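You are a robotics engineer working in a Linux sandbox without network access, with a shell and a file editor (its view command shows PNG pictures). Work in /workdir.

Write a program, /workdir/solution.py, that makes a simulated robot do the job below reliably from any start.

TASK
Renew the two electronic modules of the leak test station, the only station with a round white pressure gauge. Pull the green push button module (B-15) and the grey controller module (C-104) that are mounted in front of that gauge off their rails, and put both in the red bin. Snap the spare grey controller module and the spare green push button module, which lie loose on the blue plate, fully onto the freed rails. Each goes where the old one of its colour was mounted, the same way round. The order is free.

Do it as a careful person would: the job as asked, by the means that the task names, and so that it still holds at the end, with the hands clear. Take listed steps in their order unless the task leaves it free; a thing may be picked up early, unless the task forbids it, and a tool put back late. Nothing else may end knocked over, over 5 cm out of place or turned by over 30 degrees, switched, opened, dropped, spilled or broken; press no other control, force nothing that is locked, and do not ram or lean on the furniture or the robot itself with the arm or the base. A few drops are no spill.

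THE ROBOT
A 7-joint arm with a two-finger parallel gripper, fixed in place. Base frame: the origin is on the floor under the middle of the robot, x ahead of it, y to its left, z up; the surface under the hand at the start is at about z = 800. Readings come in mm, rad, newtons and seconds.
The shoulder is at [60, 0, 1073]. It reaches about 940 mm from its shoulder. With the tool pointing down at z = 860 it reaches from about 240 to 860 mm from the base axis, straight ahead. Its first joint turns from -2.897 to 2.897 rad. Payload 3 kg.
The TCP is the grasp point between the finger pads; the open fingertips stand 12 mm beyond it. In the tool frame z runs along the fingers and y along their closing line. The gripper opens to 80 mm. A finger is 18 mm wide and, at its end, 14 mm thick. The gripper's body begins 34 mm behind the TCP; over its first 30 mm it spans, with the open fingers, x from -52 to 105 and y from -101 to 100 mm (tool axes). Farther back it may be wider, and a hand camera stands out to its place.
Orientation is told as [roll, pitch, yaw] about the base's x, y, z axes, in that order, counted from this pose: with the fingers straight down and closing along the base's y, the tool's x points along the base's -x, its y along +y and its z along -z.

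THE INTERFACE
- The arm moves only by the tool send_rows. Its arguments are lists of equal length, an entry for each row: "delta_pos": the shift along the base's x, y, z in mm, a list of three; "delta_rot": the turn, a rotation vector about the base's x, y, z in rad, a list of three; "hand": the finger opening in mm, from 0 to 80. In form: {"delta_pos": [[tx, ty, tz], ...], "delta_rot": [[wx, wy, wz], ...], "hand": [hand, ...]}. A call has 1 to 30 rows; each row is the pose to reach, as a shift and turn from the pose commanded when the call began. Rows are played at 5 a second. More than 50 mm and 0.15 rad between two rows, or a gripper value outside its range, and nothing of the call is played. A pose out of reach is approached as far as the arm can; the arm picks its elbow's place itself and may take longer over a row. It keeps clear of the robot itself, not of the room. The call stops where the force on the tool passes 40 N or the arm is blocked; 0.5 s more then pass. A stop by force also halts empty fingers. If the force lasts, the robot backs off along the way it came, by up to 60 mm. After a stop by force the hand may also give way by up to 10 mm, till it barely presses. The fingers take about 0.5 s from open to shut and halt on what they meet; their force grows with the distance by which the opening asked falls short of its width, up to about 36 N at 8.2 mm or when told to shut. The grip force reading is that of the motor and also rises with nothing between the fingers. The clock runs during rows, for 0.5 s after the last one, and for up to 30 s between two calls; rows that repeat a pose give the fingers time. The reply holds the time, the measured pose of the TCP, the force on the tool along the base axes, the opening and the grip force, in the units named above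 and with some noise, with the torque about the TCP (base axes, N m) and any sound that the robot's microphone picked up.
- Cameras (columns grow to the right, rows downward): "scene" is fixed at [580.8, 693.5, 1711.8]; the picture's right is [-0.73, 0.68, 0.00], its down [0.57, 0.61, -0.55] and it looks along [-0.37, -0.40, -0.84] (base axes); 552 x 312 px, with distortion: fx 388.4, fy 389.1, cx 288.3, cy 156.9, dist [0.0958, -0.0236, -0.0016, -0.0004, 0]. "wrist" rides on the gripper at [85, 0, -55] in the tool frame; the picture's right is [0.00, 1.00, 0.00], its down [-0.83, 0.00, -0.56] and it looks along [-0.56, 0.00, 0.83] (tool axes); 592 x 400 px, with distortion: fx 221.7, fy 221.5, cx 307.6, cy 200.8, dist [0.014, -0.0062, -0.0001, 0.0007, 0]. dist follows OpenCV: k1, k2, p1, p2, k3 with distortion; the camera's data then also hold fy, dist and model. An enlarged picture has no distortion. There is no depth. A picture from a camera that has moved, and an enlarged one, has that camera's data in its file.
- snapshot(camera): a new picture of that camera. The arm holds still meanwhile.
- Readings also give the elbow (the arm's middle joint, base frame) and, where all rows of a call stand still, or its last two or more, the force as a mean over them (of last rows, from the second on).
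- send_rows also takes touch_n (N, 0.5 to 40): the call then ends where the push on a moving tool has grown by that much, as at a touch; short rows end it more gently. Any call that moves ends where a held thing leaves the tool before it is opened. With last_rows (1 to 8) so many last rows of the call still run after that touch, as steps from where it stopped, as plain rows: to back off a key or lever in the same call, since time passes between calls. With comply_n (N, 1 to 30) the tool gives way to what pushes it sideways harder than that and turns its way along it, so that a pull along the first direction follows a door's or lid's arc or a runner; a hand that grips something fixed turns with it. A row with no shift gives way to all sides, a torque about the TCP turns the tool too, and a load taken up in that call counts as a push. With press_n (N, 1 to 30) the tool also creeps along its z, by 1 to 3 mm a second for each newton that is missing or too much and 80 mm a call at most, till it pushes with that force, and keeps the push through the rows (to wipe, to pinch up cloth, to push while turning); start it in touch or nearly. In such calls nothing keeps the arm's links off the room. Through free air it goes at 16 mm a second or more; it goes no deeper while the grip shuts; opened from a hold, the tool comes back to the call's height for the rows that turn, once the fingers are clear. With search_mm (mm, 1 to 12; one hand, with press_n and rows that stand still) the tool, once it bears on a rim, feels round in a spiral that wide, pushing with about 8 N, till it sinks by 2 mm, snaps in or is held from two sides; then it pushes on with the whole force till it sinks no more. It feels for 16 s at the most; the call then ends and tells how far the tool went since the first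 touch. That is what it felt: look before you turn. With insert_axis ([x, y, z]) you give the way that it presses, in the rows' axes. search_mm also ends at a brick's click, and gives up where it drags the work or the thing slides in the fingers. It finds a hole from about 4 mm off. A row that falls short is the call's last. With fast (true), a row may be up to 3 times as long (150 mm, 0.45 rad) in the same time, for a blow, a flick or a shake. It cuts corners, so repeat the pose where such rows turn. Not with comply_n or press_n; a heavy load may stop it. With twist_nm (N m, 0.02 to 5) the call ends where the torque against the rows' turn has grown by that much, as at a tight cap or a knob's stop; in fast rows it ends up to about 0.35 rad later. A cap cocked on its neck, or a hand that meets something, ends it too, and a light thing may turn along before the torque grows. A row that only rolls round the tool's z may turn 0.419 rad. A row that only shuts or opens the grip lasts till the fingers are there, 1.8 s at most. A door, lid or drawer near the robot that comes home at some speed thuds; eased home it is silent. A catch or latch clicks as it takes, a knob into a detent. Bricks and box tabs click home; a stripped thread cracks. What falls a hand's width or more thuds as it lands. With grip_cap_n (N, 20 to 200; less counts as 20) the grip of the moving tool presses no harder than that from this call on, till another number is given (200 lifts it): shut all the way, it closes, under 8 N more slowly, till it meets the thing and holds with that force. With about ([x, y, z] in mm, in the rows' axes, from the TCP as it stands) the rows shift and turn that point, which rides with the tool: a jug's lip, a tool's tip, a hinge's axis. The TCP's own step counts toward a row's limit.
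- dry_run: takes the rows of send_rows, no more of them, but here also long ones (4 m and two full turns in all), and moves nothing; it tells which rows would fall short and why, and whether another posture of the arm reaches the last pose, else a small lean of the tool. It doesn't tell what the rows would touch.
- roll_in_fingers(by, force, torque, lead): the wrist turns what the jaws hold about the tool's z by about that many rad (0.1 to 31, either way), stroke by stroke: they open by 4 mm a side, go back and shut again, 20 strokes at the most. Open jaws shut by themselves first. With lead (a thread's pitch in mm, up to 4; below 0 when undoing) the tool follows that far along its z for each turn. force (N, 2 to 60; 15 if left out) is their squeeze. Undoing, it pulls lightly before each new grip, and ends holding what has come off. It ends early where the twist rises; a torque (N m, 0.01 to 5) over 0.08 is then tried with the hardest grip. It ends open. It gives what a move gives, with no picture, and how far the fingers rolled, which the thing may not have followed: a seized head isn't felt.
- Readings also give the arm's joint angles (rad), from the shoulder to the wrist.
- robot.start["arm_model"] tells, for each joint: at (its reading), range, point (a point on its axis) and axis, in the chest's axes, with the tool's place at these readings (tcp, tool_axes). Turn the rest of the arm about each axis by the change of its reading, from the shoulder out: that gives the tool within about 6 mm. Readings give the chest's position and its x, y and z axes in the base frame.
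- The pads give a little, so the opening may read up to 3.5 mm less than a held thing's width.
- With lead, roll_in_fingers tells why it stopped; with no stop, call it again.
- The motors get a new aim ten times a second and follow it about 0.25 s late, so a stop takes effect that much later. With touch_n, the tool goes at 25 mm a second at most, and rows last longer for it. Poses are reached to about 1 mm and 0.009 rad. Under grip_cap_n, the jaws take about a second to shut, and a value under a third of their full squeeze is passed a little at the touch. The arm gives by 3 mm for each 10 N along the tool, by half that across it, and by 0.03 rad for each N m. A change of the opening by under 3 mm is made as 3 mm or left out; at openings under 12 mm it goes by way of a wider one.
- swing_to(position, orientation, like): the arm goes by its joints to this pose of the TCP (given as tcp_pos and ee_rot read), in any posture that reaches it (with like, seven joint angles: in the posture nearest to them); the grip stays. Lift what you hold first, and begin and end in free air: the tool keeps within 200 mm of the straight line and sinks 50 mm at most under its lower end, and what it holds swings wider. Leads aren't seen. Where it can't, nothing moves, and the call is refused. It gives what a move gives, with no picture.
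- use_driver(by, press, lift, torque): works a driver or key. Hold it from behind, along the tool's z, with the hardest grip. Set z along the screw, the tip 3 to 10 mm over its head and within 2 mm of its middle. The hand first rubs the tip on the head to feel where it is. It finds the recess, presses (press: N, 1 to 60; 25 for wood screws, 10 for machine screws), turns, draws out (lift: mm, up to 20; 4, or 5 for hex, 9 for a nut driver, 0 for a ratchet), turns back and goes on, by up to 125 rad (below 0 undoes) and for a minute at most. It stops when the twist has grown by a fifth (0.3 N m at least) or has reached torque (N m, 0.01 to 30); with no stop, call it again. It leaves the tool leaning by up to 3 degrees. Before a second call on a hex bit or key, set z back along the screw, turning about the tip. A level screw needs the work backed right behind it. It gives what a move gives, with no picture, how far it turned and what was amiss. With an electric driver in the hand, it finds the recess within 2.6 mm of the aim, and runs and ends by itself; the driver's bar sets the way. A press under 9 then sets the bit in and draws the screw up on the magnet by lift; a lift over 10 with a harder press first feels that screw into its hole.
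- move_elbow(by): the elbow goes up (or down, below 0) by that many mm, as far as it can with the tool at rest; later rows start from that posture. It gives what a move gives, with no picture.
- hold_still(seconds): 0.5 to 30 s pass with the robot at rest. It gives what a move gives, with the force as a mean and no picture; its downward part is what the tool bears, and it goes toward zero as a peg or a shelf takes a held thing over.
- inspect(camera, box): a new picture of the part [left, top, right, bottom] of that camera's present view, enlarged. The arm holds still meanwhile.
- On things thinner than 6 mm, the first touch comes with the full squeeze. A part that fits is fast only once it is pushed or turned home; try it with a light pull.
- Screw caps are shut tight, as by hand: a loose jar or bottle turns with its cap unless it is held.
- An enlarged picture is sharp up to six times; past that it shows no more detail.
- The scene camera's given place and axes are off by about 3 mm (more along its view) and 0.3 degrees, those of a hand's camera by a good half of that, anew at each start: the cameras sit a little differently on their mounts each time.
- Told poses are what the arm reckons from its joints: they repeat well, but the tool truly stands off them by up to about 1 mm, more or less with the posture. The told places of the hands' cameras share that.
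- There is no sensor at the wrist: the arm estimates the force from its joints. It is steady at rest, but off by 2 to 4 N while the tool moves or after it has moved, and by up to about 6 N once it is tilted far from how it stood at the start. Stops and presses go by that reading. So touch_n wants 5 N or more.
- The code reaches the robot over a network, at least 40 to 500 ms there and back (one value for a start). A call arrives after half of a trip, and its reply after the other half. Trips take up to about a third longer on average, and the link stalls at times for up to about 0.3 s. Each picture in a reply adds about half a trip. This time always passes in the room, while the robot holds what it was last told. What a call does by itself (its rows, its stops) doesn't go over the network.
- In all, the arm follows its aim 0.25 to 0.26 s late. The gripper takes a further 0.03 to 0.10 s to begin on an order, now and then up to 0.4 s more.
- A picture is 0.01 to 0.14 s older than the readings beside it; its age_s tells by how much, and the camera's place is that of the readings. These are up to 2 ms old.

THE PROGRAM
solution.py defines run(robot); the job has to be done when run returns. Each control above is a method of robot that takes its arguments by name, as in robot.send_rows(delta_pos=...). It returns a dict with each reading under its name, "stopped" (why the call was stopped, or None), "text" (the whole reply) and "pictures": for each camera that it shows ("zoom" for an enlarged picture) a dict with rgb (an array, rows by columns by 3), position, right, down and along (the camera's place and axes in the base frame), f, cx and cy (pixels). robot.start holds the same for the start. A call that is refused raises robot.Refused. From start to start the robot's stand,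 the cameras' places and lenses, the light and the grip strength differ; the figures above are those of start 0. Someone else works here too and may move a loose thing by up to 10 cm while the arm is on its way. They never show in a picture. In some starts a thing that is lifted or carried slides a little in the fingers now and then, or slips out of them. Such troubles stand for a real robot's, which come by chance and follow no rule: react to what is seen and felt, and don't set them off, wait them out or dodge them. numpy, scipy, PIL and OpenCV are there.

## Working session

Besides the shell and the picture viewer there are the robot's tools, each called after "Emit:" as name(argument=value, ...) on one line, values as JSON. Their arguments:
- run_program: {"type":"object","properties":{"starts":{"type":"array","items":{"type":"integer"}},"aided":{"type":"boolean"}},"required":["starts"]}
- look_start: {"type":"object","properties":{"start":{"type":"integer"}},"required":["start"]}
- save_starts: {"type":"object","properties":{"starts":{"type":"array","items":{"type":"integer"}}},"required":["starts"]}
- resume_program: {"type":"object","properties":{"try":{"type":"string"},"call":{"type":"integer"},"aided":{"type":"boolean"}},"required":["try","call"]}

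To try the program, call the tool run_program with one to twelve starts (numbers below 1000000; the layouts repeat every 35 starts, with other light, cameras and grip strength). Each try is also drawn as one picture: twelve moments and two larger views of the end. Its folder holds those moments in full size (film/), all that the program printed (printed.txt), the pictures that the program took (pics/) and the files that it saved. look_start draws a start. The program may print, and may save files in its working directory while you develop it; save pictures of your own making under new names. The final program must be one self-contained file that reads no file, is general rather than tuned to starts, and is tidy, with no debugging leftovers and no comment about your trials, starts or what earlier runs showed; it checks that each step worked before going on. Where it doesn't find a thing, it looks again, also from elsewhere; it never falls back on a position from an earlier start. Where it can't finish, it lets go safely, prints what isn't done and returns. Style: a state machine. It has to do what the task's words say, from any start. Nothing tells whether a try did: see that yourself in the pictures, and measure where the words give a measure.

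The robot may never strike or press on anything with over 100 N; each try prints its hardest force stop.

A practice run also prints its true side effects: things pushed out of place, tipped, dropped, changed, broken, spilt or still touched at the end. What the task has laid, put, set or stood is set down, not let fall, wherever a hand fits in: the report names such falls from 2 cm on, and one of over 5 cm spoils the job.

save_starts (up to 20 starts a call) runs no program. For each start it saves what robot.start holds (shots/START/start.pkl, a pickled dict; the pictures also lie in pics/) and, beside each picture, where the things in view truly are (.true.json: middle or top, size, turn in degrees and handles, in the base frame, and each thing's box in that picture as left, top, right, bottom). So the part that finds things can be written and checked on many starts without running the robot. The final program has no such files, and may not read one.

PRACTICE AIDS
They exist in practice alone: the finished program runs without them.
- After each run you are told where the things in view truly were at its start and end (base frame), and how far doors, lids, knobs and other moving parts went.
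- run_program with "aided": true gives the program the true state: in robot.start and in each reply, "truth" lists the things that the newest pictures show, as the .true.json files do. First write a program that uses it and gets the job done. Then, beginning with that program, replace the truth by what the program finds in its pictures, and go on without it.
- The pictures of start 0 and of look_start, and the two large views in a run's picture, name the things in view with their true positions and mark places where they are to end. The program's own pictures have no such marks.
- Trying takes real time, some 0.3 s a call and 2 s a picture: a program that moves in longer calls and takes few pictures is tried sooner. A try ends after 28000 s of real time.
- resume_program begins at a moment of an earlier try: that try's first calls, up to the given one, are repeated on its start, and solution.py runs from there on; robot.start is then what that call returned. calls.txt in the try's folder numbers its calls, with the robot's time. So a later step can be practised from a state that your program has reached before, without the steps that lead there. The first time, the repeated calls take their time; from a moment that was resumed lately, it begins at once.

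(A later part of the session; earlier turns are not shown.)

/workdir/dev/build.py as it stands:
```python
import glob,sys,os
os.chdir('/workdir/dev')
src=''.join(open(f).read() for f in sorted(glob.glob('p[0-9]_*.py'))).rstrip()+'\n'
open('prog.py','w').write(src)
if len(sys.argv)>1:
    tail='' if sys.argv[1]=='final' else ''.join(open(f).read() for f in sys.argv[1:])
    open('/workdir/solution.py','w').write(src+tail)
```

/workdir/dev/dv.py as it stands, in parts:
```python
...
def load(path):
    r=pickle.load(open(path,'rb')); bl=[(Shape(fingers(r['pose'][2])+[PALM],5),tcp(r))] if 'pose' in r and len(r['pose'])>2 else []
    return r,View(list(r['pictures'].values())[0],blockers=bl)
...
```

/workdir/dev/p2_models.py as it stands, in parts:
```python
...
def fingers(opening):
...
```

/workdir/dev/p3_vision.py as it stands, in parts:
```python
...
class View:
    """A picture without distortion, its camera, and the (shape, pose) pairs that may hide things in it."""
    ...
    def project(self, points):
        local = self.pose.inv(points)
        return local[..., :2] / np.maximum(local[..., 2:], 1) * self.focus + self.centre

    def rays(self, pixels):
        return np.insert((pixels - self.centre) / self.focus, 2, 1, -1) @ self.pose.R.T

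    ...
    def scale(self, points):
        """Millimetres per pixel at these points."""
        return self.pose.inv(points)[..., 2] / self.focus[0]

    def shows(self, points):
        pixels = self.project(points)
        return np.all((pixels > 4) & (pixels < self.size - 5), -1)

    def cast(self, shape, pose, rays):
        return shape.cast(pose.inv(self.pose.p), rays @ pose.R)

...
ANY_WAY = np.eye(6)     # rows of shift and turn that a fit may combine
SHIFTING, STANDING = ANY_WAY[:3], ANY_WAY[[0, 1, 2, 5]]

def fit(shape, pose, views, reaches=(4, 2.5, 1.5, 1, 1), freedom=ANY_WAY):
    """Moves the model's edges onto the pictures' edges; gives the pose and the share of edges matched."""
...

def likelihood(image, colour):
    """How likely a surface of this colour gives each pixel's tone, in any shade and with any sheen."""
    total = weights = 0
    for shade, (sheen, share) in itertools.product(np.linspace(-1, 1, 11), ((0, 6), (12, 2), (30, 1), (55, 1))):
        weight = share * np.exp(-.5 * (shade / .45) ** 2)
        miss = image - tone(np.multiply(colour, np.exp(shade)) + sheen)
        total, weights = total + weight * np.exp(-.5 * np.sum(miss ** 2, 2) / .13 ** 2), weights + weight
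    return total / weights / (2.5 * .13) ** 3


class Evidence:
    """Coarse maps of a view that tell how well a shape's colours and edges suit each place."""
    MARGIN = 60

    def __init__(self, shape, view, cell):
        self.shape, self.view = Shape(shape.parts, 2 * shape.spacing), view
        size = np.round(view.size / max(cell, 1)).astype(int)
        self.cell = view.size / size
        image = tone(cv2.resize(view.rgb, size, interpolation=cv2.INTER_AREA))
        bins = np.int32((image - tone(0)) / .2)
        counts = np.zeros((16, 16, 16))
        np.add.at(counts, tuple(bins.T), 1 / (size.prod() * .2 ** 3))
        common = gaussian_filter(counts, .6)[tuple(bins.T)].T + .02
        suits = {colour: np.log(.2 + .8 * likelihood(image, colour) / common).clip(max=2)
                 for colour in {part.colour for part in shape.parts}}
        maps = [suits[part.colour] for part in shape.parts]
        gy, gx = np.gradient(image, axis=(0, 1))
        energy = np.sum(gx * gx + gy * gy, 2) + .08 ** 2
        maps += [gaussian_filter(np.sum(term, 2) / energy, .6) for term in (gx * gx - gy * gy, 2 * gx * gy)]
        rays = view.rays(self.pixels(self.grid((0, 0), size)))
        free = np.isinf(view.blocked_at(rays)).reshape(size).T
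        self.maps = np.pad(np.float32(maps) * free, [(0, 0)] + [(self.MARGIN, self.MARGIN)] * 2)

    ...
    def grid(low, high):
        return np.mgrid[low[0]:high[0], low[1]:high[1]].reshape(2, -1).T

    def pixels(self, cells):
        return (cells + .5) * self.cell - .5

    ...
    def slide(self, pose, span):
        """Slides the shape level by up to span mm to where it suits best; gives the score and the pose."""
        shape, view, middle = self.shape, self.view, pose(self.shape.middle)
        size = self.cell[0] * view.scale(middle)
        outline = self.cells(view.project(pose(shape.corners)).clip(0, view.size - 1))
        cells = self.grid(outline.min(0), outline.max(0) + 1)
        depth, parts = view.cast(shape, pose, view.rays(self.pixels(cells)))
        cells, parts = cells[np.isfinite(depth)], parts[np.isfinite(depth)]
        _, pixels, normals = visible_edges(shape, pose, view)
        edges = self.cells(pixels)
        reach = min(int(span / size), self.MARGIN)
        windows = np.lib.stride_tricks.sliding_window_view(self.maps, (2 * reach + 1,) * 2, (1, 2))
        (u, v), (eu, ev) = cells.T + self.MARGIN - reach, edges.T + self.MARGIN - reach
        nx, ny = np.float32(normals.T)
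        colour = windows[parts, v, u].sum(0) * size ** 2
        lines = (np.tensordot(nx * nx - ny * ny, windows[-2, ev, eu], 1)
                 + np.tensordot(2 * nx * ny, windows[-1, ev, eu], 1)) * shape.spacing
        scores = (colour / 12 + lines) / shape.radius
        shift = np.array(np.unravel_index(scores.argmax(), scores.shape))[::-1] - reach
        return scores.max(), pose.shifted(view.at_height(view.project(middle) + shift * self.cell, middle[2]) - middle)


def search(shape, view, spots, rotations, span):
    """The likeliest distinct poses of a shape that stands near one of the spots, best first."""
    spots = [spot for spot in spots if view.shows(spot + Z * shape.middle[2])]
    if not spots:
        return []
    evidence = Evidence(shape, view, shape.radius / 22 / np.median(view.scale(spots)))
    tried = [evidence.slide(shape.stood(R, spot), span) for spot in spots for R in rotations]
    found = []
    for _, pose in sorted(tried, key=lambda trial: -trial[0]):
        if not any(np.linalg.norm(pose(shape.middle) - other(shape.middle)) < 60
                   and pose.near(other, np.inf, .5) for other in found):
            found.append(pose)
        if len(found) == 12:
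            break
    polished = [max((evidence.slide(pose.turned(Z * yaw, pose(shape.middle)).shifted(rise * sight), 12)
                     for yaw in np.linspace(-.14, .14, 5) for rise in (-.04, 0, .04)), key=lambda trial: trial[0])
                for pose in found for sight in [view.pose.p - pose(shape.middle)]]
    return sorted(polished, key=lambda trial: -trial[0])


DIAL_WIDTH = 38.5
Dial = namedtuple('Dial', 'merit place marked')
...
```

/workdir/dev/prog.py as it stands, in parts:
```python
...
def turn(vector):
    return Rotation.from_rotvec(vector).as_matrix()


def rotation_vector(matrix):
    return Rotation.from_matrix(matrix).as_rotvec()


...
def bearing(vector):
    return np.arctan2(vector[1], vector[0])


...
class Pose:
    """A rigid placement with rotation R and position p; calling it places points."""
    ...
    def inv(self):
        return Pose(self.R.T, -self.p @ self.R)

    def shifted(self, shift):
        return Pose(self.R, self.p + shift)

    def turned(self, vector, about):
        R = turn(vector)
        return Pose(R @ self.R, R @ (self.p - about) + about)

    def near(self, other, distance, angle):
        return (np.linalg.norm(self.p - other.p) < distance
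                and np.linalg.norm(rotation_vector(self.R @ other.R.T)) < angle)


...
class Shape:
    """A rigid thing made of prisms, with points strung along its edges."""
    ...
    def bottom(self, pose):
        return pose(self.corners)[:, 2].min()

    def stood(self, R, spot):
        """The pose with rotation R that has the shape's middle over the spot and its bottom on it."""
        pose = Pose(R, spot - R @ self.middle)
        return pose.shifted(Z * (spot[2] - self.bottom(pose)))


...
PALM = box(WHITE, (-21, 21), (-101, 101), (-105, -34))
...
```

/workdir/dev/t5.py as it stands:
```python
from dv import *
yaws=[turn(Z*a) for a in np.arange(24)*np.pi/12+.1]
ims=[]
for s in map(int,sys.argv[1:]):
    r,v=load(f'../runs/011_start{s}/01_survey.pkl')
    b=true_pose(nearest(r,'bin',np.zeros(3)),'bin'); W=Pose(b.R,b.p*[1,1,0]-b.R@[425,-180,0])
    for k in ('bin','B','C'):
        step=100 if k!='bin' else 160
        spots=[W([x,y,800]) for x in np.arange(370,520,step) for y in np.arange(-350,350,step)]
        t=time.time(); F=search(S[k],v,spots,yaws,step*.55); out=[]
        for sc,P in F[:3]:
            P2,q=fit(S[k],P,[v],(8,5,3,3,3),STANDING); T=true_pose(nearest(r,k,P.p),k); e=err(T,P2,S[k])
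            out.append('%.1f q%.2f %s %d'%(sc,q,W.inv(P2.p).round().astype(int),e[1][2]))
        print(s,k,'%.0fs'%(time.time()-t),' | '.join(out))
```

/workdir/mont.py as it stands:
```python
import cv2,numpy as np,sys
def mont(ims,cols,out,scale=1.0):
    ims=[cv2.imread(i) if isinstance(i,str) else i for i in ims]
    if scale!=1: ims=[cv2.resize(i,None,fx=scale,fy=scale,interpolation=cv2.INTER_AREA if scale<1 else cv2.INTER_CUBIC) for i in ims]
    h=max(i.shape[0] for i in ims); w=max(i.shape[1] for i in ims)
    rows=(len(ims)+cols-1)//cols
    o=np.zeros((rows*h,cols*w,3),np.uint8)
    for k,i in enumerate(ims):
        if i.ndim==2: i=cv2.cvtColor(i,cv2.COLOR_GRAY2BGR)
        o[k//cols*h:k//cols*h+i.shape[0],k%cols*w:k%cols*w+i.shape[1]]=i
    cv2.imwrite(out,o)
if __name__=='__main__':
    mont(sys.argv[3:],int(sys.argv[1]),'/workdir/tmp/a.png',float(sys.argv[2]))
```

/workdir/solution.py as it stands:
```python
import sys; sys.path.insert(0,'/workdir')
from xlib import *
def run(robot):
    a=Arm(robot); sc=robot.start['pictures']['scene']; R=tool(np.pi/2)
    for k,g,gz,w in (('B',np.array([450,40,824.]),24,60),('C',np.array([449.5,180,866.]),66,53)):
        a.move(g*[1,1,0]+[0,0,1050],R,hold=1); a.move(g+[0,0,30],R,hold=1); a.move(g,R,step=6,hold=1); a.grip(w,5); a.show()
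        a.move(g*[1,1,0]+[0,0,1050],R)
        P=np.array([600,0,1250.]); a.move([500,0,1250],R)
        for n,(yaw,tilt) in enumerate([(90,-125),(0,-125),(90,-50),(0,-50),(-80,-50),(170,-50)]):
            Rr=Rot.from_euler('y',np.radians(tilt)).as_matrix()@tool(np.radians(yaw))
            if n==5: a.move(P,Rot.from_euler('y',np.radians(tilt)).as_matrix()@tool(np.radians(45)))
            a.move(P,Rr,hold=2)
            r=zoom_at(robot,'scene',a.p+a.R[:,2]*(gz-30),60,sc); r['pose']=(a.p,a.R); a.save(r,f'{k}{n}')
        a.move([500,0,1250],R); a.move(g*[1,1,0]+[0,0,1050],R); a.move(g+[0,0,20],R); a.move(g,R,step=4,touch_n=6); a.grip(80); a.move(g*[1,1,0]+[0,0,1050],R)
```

```bash
cd /workdir/dev && python3 - <<'E'
s=open('p3_vision.py').read()
s=s.replace("DIAL_WIDTH = 38.5","DIAL_WIDTH = 39.5")
a=s.index("        outline = self.cells("); b=s.index("        depth, parts = view.cast(shape, pose, view.rays(self.pixels(cells)))")
s=s[:a]+'''        reach = min(int(span / size), self.MARGIN // 2)
        outline = self.cells(view.project(pose(shape.corners)).clip(-reach * self.cell, view.size + reach * self.cell))
        cells = self.grid(outline.min(0), outline.max(0))
'''+s[b:]
s=s.replace("        reach = min(int(span / size), self.MARGIN)\n","")
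a=s.index("def search(");b=s.index("DIAL_WIDTH = ")
s=s[:a]+'''    def climb(self, pose, axes):
        """Improves a pose by small turns about the given axes and steps along the line of sight."""
        score, pose = self.slide(pose, 30)
        for size in (1, 1, .5):
            for axis in [None, *axes]:
                middle = pose(self.shape.middle)
                trials = [pose.shifted(.04 * step * (self.view.pose.p - middle)) if axis is None
                          else pose.turned(.16 * step * axis, middle) for step in (-size, size)]
                score, pose = max([(score, pose)] + [self.slide(trial, 15) for trial in trials],
                                  key=lambda trial: trial[0])
        return score, pose


def distinct(shape, trials, most):
    """The best of some (score, pose) pairs, without near repeats."""
    kept = []
    for score, pose in sorted(trials, key=lambda trial: -trial[0]):
        if len(kept) < most and not any(np.linalg.norm(pose(shape.middle) - other(shape.middle)) < 45
                                        and pose.near(other, np.inf, .4) for _, other in kept):
            kept.append((score, pose))
    return kept


def search(shape, view, spots, rotations, upright):
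    """The likeliest poses of a shape that rests within half a tile of one of the spots, best first."""
    spots = [spot for spot in spots if view.shows(spot + Z * shape.middle[2])]
    if not spots:
        return []
    evidence = Evidence(shape, view, min(shape.radius / 22, 5) / np.median(view.scale(spots)))
    trials = [evidence.slide(shape.stood(R, spot), .55 * TILE) for spot in spots for R in rotations]
    trials = [evidence.climb(pose, [Z] if upright else [Z, X, Y])
              for _, pose in distinct(shape, trials, 12 if upright else 40)]
    return [pose for _, pose in distinct(shape, trials, 20)]


'''+s[b:]
s=s.replace("\n\n\n    def climb","\n\n    def climb")
s=s.replace("def likelihood(","TILE = 100\n\n\ndef likelihood(").replace("    MARGIN = 60","    MARGIN = 64")
s=s.replace("reach = min(int(span / size), self.MARGIN // 2)","reach = min(int(span / size), self.MARGIN // 2 - 1)")
open('p3_vision.py','w').write(s)
s=open('t5.py').read()
s=s.replace("step=100 if k!='bin' else 160","step=100").replace("yaws,step*.55)","yaws,True)").replace("for sc,P in F[:3]:","for P in F[:3]:\n            sc=0")
open('t5.py','w').write(s)
E
export OMP_NUM_THREADS=1; python3 t5.py 0 1 3 > a.txt & sleep 1; python3 t5.py 4 5 6 >b.txt; wait; cat a.txt b.txt
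```

```text
0 bin 4s 0.0 q0.67 [ 425 -178  802] 0 | 0.0 q0.22 [ 420 -280  762] 179 | 0.0 q0.26 [ 397 -260  761] 89
0 B 6s 0.0 q0.68 [450  40 800] 0 | 0.0 q0.43 [450  41 808] 179 | 0.0 q0.27 [454  39 758] 14
0 C 4s 0.0 q0.70 [450 179 806] 0 | 0.0 q0.49 [451 179 805] 178 | 0.0 q0.37 [455 185 768] 88
1 bin 3s 0.0 q0.66 [ 422 -181  804] 0 | 0.0 q0.26 [ 396 -269  759] 90 | 0.0 q0.26 [ 414 -270  757] -89
1 B 6s 0.0 q0.64 [445  38 804] 0 | 0.0 q0.40 [445  39 812] -179 | 0.0 q0.26 [449  36 759] 14
1 C 4s 0.0 q0.68 [444 177 808] 0 | 0.0 q0.34 [451 201 760] 90 | 0.0 q0.47 [445 177 807] 179
3 bin 4s 0.0 q0.39 [ 424 -201  780] -1 | 0.0 q0.22 [ 420 -277  767] 179 | 0.0 q0.40 [ 425 -184  799] -179
3 B 6s 0.0 q0.72 [450  37 797] 0 | 0.0 q0.47 [450  38 800] 179 | 0.0 q0.23 [454  31 752] -33
3 C 4s 0.0 q0.74 [450 177 801] 0 | 0.0 q0.49 [450 177 801] 179 | 0.0 q0.38 [454 182 765] 89
4 bin 4s 0.0 q0.64 [ 423 -178  805] 0 | 0.0 q0.24 [ 417 -219  756] 12 | 0.0 q0.25 [ 417 -211  763] -15
4 B 6s 0.0 q0.67 [446  40 804] 0 | 0.0 q0.43 [445  41 810] -180 | 0.0 q0.29 [455  53 732] -90
4 C 4s 0.0 q0.73 [445 179 809] 0 | 0.0 q0.49 [446 179 808] 179 | 0.0 q0.31 [448 193 754] 14
5 bin 3s 0.0 q0.56 [ 428 -185  795] 0 | 0.0 q0.39 [ 427 -197  799] 179 | 0.0 q0.25 [ 416 -242  758] 163
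5 B 6s 0.0 q0.66 [451  40 799] 0 | 0.0 q0.41 [450  41 807] 179 | 0.0 q0.28 [456  40 758] 11
5 C 4s 0.0 q0.72 [450 179 805] 0 | 0.0 q0.50 [451 179 804] 179 | 0.0 q0.31 [458 204 757] 90
6 bin 4s 0.0 q0.50 [ 430 -180  790] 0 | 0.0 q0.41 [ 430 -185  794] -179 | 0.0 q0.23 [ 428 -259  780] -178
6 B 6s 0.0 q0.64 [452  39 800] 0 | 0.0 q0.44 [451  41 809] -180 | 0.0 q0.26 [461  52 744] -90
6 C 4s 0.0 q0.71 [451 178 806] 0 | 0.0 q0.48 [453 179 803] -179 | 0.0 q0.31 [459 203 756] 90
```

```bash
cd /workdir/dev && python3 - <<'E'
s=open('p3_vision.py').read()
s=s.replace('''    def __init__(self, shape, view, cell):
        self.shape, self.view = Shape(shape.parts, 2 * shape.spacing), view
        size = np.round(view.size / max(cell, 1)).astype(int)
        self.cell = view.size / size
''','''    def __init__(self, shape, view, scale):
        self.shape, self.view = Shape(shape.parts, 2 * shape.spacing), view
        size = np.round(view.size / max(min(shape.radius / 22, 5) / scale, 1)).astype(int)
        self.cell = view.size / size
        self.area = self.cell.prod() * scale ** 2
''')
s=s.replace('''        size = self.cell[0] * view.scale(middle)
        reach = min(int(span / size), self.MARGIN // 2 - 1)
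''','''        reach = min(int(span / self.cell[0] / view.scale(middle)), self.MARGIN // 2 - 1)
''')
s=s.replace(".sum(0) * size ** 2",".sum(0) * self.area").replace("scores = (colour / 12 + lines) / shape.radius","scores = colour / 12 + lines")
s=s.replace("Evidence(shape, view, min(shape.radius / 22, 5) / np.median(view.scale(spots)))","Evidence(shape, view, np.median(view.scale(spots)))")
open('p3_vision.py','w').write(s)
E
cat > p4_arm.py <<'E'
# ---------------------------------------------------------------- arm

DOWN = np.diag([-1., 1., -1.])      # the tool's axes with the fingers down and the camera facing along x
OPEN = 80.
TOUCH = 7
WRIST_MIDDLE, WRIST_RANGE = .78, 2.7


class Dropped(Exception):
    """The held module has left the fingers."""


class Retry(Exception):
    """A step did not work out; its state starts again."""


def facing(yaw, lean=(0, 0, 0)):
    return turn(Z * yaw) @ turn(lean) @ DOWN


def wrist_angles(pose):
    """The hand's yaw, wound the way that the last joint allows, and its lean."""
    _, _, z, w = Rotation.from_matrix(pose.R @ DOWN).as_quat()
    middle = bearing(pose.p) + WRIST_MIDDLE
    yaw = middle + (2 * np.arctan2(z, w) - middle + np.pi) % (2 * np.pi) - np.pi
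    return yaw, rotation_vector(turn(-Z * yaw) @ pose.R @ DOWN)


def wrist_allows(pose):
    return abs(wrist_angles(pose)[0] - bearing(pose.p) - WRIST_MIDDLE) < WRIST_RANGE


def backed(tool, distance):
    return tool.shifted(-distance * tool.R[:, 2])


def path(waypoints, step):
    """Poses along straight lines through the waypoints, at most step mm apart."""
    poses = []
    for a, b in zip(waypoints, waypoints[1:]):
        (yaw_a, lean_a), (yaw_b, lean_b) = wrist_angles(a), wrist_angles(b)
        angle = abs(yaw_b - yaw_a) + np.linalg.norm(lean_b - lean_a)
        count = int(np.ceil(max(np.linalg.norm(b.p - a.p) / step, angle / .12)))
        poses += [Pose(facing(yaw_a + share * (yaw_b - yaw_a), lean_a + share * (lean_b - lean_a)),
                       a.p + share * (b.p - a.p)) for share in np.linspace(0, 1, count + 1)[1:]]
    return poses


class Arm:
    """The robot's moves and pictures, and what its fingers hold."""

    def __init__(self, robot):
        self.robot, self.reply = robot, robot.start
        self.opening = OPEN
        self.load = self.in_hand = self.load_width = None
        self.camera = View(robot.start['pictures']['wrist'])
        self.camera.pose = self.pose.inv @ self.camera.pose
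        self.camera_shift = np.zeros(3)

    @property
    def pose(self):
        return Pose(Rotation.from_euler('xyz', self.reply['ee_rot']).as_matrix() @ DOWN, self.reply['tcp_pos'])

    @property
    def width(self):
        return self.reply['gripper_width']

    @property
    def load_pose(self):
        return self.pose @ self.in_hand

    def rows(self, poses):
        start = self.pose
        return dict(delta_pos=[(pose.p - start.p).tolist() for pose in poses],
                    delta_rot=[rotation_vector(pose.R @ start.R.T).tolist() for pose in poses],
                    hand=[float(self.opening)] * len(poses))

    def send(self, poses, **guards):
        """Plays one call; tells whether it was stopped."""
        self.reply = self.robot.send_rows(**self.rows(poses), **guards)
        stopped = self.reply['stopped'] or ''
        if self.load and ('left the tool' in stopped or self.width < self.load_width - 4):
            raise Dropped
        return bool(stopped)

    def move(self, *goals, step=42, touch=None):
        """Goes through the goals; with touch, tells whether it met something that pushed back that hard."""
        poses = path([self.pose, *goals], step) + [goals[-1]]
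        length = 30 if touch else 18
        for first in range(0, len(poses), length):
            if self.send(poses[first:first + length], **({'touch_n': touch} if touch else {})):
                if not touch:
                    raise Retry(self.reply['stopped'])
                return True
        if not touch and not self.pose.near(goals[-1], 15, .1):
            raise Retry('the hand fell short of its goal')
        return False

    def settle(self, goal):
        """Goes to a goal in free air as exactly as the arm can."""
        for _ in range(3):
            self.move(goal, step=15)
            if self.pose.near(goal, .25, .003):
                break

    def travel(self, goal, floor):
        """Goes up, across and down to the goal, crossing with the hand and its load above the floor."""
        def lowest(tool):
            return min(hand(self.opening).bottom(tool), self.load.bottom(tool @ self.in_hand) if self.load else np.inf)

        if self.pose.near(goal, 15, .15):
            self.move(goal)
            return
        height = max(end.p[2] + max(0, floor - lowest(end)) for end in (self.pose, goal))
        self.move(*[end.shifted(Z * (height - end.p[2])) for end in (self.pose, goal)], goal)

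    def can_reach(self, *goals):
        rows = self.rows(path([self.pose, *goals], 400)[::1][-30:])
        return all(map(wrist_allows, goals))

    def set_fingers(self, opening):
        self.opening = opening
        self.send([self.pose] * 4)

    def grip(self, shape, pose, width):
        """Closes on a shape of that width; tells whether it is held."""
        self.set_fingers(width - 11)
        if abs(self.width - width) > 4:
            return False
        self.load, self.in_hand, self.load_width = shape, self.pose.inv @ pose, self.width
        return True

    def release(self, opening=OPEN):
        self.load = None
        self.set_fingers(opening)

    def look(self, target=None, half=None, others=()):
        """A view from the hand camera, enlarged to half mm round the target if there is one."""
        tool, camera = self.pose, self.camera
        if target is None:
            picture = self.robot.snapshot(camera='wrist')['pictures']['wrist']
        else:
            local = tool.inv(target)
            size = camera.size * np.clip(2 * half / abs(camera.scale(local)) / camera.size[1], 1 / 6, 1)
            low = np.clip(camera.project(local) - size / 2, 0, camera.size - size)
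            picture = self.robot.inspect(camera='wrist', box=np.int32(np.r_[low, low + size]).tolist())
            picture = picture['pictures']['zoom']
        blockers = [(Shape(fingers(self.width) + [PALM], 50), tool), *others]
        return View(picture, tool.R @ self.camera_shift, blockers + ([(self.load, self.load_pose)] if self.load else []))

    def calibrate(self):
        """Finds from the fingers in its pictures how far the camera sits off its given place."""
        views = [self.camera, self.look()]
        for view in views:
            view.pose, view.blockers = self.camera.pose, [(Shape([PALM], 50), Pose())]
        shape = Shape(fingers(self.width), 1)
        pose, quality = max((fit(shape, Pose(p=shift), views, (2.5, 1.5, 1, 1), SHIFTING)
                             for shift in itertools.product((-2, 2), (0,), (-2, 2))), key=lambda trial: trial[1])
        if quality > .3 and np.linalg.norm(pose.p) < 7:
            self.camera_shift = -pose.p

    def see_load(self, may_swing=True):
        """Measures how the load sits between the pads; tells whether that could be seen."""
        tool, pose = self.pose, self.load_pose
        view = self.look(pose(self.load.middle), 65)
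        view.blockers.pop()
        x, y, z = tool.R.T
        freedom = np.array([[*x, 0, 0, 0], [*z, 0, 0, 0], [0, 0, 0, *y]][:2 + may_swing])
        starts = [(0, 0, 0)] + list(itertools.product((-5, 0, 5), (-4, 0, 5, 10), (-.12, 0, .12) if may_swing else (0,)))
        trials = []
        for along, down, swing in starts:
            start = pose.turned(swing * y, tool.p).shifted(along * x + down * z)
            trials.append(fit(self.load, start, [view], (3, 2, 1.3, 1, 1), freedom))
            if trials[0][1] > SURE:
                break
        pose, quality = max(trials, key=lambda trial: trial[1])
        if quality > SEEN:
            self.in_hand = tool.inv @ pose
        return quality > SEEN


E
sed -i 's/^SHIFTING, STANDING = ANY_WAY\[:3\], ANY_WAY\[\[0, 1, 2, 5\]\]/&\nSEEN, SURE = .52, .72     # shares of matched edges/' p3_vision.py
cat > x_dry.py <<'E'


def run(robot):
    a = Arm(robot)
    g = [Pose(facing(1.57, (0, .8, 0)), (430, 100, 900)), Pose(facing(1.57, (0, -.8, 0)), (430, 100, 900)), Pose(facing(0, (0, .9, 0)), (300, 0, 830)), Pose(facing(0, (0, -.9, 0)), (300, 0, 830)), Pose(facing(0), (1100, 0, 900))]
    for goals in (g[:2], g[2:3], g[3:4], g[4:]):
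        r = robot.dry_run(**a.rows(goals)); print({k: v for k, v in r.items()})
E
python3 build.py x_dry.py; cd ..; python3 -c "import solution"
```

```text
(no output)
```

Emit:
run_program(starts=[2], aided=true)

```text
start 2: the program ran to its end; ended at 1 s after 4 calls; force stops 0; side effects: none; picture: runs/013_start2/film.png
truly, at the start (base frame, mm): push button module middle [692.0, 108.0, 901.0], turned -90.0 degrees; reject bin middle [425.0, -180.0, 862.0], turned 180.0 degrees; leak test controller rail middle [673.0, 200.0, 878.0], turned -90.0 degrees; controller module middle [667.0, 200.0, 917.0], turned -90.0 degrees; spare run switch middle [446.0, 165.0, 887.0], turned to 0.0 degrees (shut 0.0, open 70.0); controller module middle [447.0, 180.0, 841.0], turned -90.0 degrees; spare start button middle [441.0, 63.0, 843.0], slid to -0.0 (shut 0.0, open 3.0); spare stop button middle [441.0, 40.0, 843.0], slid to -0.0 (shut 0.0, open 3.0); leak test data plug middle [628.0, 248.0, 917.0], turned -90.0 degrees; leak test run switch middle [666.0, 185.0, 963.0], turned to 70.0 degrees (shut 0.0, open 70.0); push button module middle [450.0, 40.0, 825.0], turned -90.0 degrees; leak test data cable middle [589.0, 234.0, 847.0]; leak test start button middle [683.0, 131.0, 920.0], slid to -0.0 (shut 0.0, open 3.0); leak test stop button middle [683.0, 108.0, 920.0], slid to -0.0 (shut 0.0, open 3.0)
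truly, at the end (base frame, mm): push button module middle [692.0, 108.0, 901.0], turned -90.0 degrees; reject bin middle [425.0, -180.0, 862.0], turned 180.0 degrees; leak test controller rail middle [673.0, 200.0, 878.0], turned -90.0 degrees; controller module middle [667.0, 200.0, 917.0], turned -90.0 degrees; spare run switch middle [446.0, 165.0, 887.0], turned to 0.0 degrees (shut 0.0, open 70.0); controller module middle [447.0, 180.0, 841.0], turned -90.0 degrees; spare start button middle [441.0, 63.0, 843.0], slid to -0.0 (shut 0.0, open 3.0); spare stop button middle [441.0, 40.0, 843.0], slid to -0.0 (shut 0.0, open 3.0); leak test data plug middle [628.0, 248.0, 917.0], turned -90.0 degrees; leak test run switch middle [666.0, 185.0, 963.0], turned to 70.0 degrees (shut 0.0, open 70.0); push button module middle [450.0, 40.0, 825.0], turned -90.0 degrees; leak test data cable middle [589.0, 234.0, 847.0]; leak test start button middle [683.0, 131.0, 920.0], slid to -0.0 (shut 0.0, open 3.0); leak test stop button middle [683.0, 108.0, 920.0], slid to -0.0 (shut 0.0, open 3.0)
truly, parts that move: spare run switch turns from 0 (shut) to 70 (open) degrees: 0 at the start, 0 to 0 on the way, 0 at the end; spare start button slides from 0 (shut) to 3 (open) mm: -0 at the start, -0 to -0 on the way, -0 at the end; spare stop button slides from 0 (shut) to 3 (open) mm: -0 at the start, -0 to -0 on the way, -0 at the end; leak test run switch turns from 0 (shut) to 70 (open) degrees: 70 at the start, 70 to 70 on the way, 70 at the end; leak test start button slides from 0 (shut) to 3 (open) mm: -0 at the start, -0 to -0 on the way, -0 at the end; leak test stop button slides from 0 (shut) to 3 (open) mm: -0 at the start, -0 to -0 on the way, -0 at the end
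posture reaches the last pose from here)', 'truth': [{'name': 'push button module', 'centre': [692.0, 108.0, 901.0], 'size': [86.0, 73.0, 49.0], 'yaw': -90.0, 'tilt': 0, 'foot_top_z': [876.0, 926.0]}, {'name': 'reject bin', 'centre': [425.0, -180.0, 862.0], 'size': [150.0, 235.0, 125.0], 'yaw': 180.0, 'tilt': 0, 'foot_top_z': [800.0, 925.0], 'handles': [[425.0, -66.0, 865.0]]}, {'name': 'leak test controller rail', 'centre': [673.0, 200.0, 878.0], 'size': [70.0, 41.0, 8.0], 'yaw': -90.0, 'tilt': 0, 'foot_top_z': [874.0, 882.0]}, {'name': 'controller module', 'centre': [667.0, 200.0, 917.0], 'size': [70.0, 70.0, 82.0], 'yaw': -90.0, 'tilt': 0, 'foot_top_z': [876.0, 958.0]}, {'name': 'spare run switch', 'centre': [446.0, 165.0, 887.0], 'handles': [[446.0, 165.0, 891.0]], 'moves': 'turns', 'axis': [0.0, 0.0, -1.0], 'pivot': [446.0, 165.0, 882.0], 'now': 0.0, 'shut_open': [0.0, 70.0]}, {'name': 'controller module', 'centre': [447.0, 180.0, 841.0], 'size': [70.0, 70.0, 82.0], 'yaw': -90.0, 'tilt': 0, 'foot_top_z': [800.0, 881.0]}, {'name': 'spare start button', 'centre': [441.0, 63.0, 843.0], 'handles': [[441.0, 63.0, 847.0]], 'moves': 'slides', 'axis': [0.0, 0.0, -1.0], 'now': -0.0, 'shut_open': [0.0, 3.0]}, {'name': 'spare stop button', 'centre': [441.0, 40.0, 843.0], 'handles': [[441.0, 40.0, 847.0]], 'moves': 'slides', 'axis': [0.0, 0.0, -1.0], 'now': -0.0, 'shut_open': [0.0, 3.0]}, {'name': 'leak test data plug', 'centre': [628.0, 248.0, 917.0], 'size': [14.0, 14.0, 35.0], 'yaw': -90.0, 'tilt': 90, 'foot_top_z': [910.0, 924.0]}, {'name': 'leak test run switch', 'centre': [666.0, 185.0, 963.0], 'handles': [[666.0, 185.0, 967.0]], 'moves': 'turns', 'axis': [0.0, 0.0, -1.0], 'pivot': [666.0, 185.0, 958.0], 'now': 70.0, 'shut_open': [0.0, 70.0]}, {'name': 'push button module',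 'centre': [450.0, 40.0, 825.0], 'size': [86.0, 73.0, 49.0], 'yaw': -90.0, 'tilt': 0, 'foot_top_z': [800.0, 849.0]}, {'name': 'leak test data cable', 'centre': [589.0, 234.0, 847.0], 'corners': [[645.0, 217.0, 805.0], [566.0, 244.0, 857.0], [567.0, 232.0, 822.0], [645.0, 217.0, 805.0]], 'top_z': 917.0}, {'name': 'leak test start button', 'centre': [683.0, 131.0, 920.0], 'handles': [[683.0, 131.0, 924.0]], 'moves': 'slides', 'axis': [0.0, 0.0, -1.0], 'now': -0.0, 'shut_open': [0.0, 3.0]}, {'name': 'leak test stop button', 'centre': [683.0, 108.0, 920.0], 'handles': [[683.0, 108.0, 924.0]], 'moves': 'slides', 'axis': [0.0, 0.0, -1.0], 'now': -0.0, 'shut_open': [0.0, 3.0]}], 'pictures': {}}
```

```bash
cd /workdir && sed "s/, 'truth.*//" runs/013_start2/printed.txt | cut -c1-900
```

```text
{'stopped': None, 'text': 'every row is in reach', 'every row is in reach': ''
{'stopped': None, 'text': 'every row is in reach', 'every row is in reach': ''
{'stopped': None, 'text': "would fall short: row 1 (row 1: the arm would meet the robot's body; short by 220.0 mm and 0.524 rad; no clear posture reaches the last pose from here; it does with the tool turned by [0.332, 0.0, 0.401] rad about the base axes)", 'would fall short': "row 1 (row 1: the arm would meet the robot's body; short by 220.0 mm and 0.524 rad; no clear posture reaches the last pose from here; it does with the tool turned by [0.332, 0.0, 0.401] rad about the base axes)"
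{'stopped': None, 'text': 'would fall short: row 1 (row 1: the arm is stretched; short by 267.0 mm and 0.0 rad; no clear posture reaches the last pose from here)', 'would fall short': 'row 1 (row 1: the arm is stretched; short by 267.0 mm and 0.0 rad; no clear posture reaches the last pose from here)'
```

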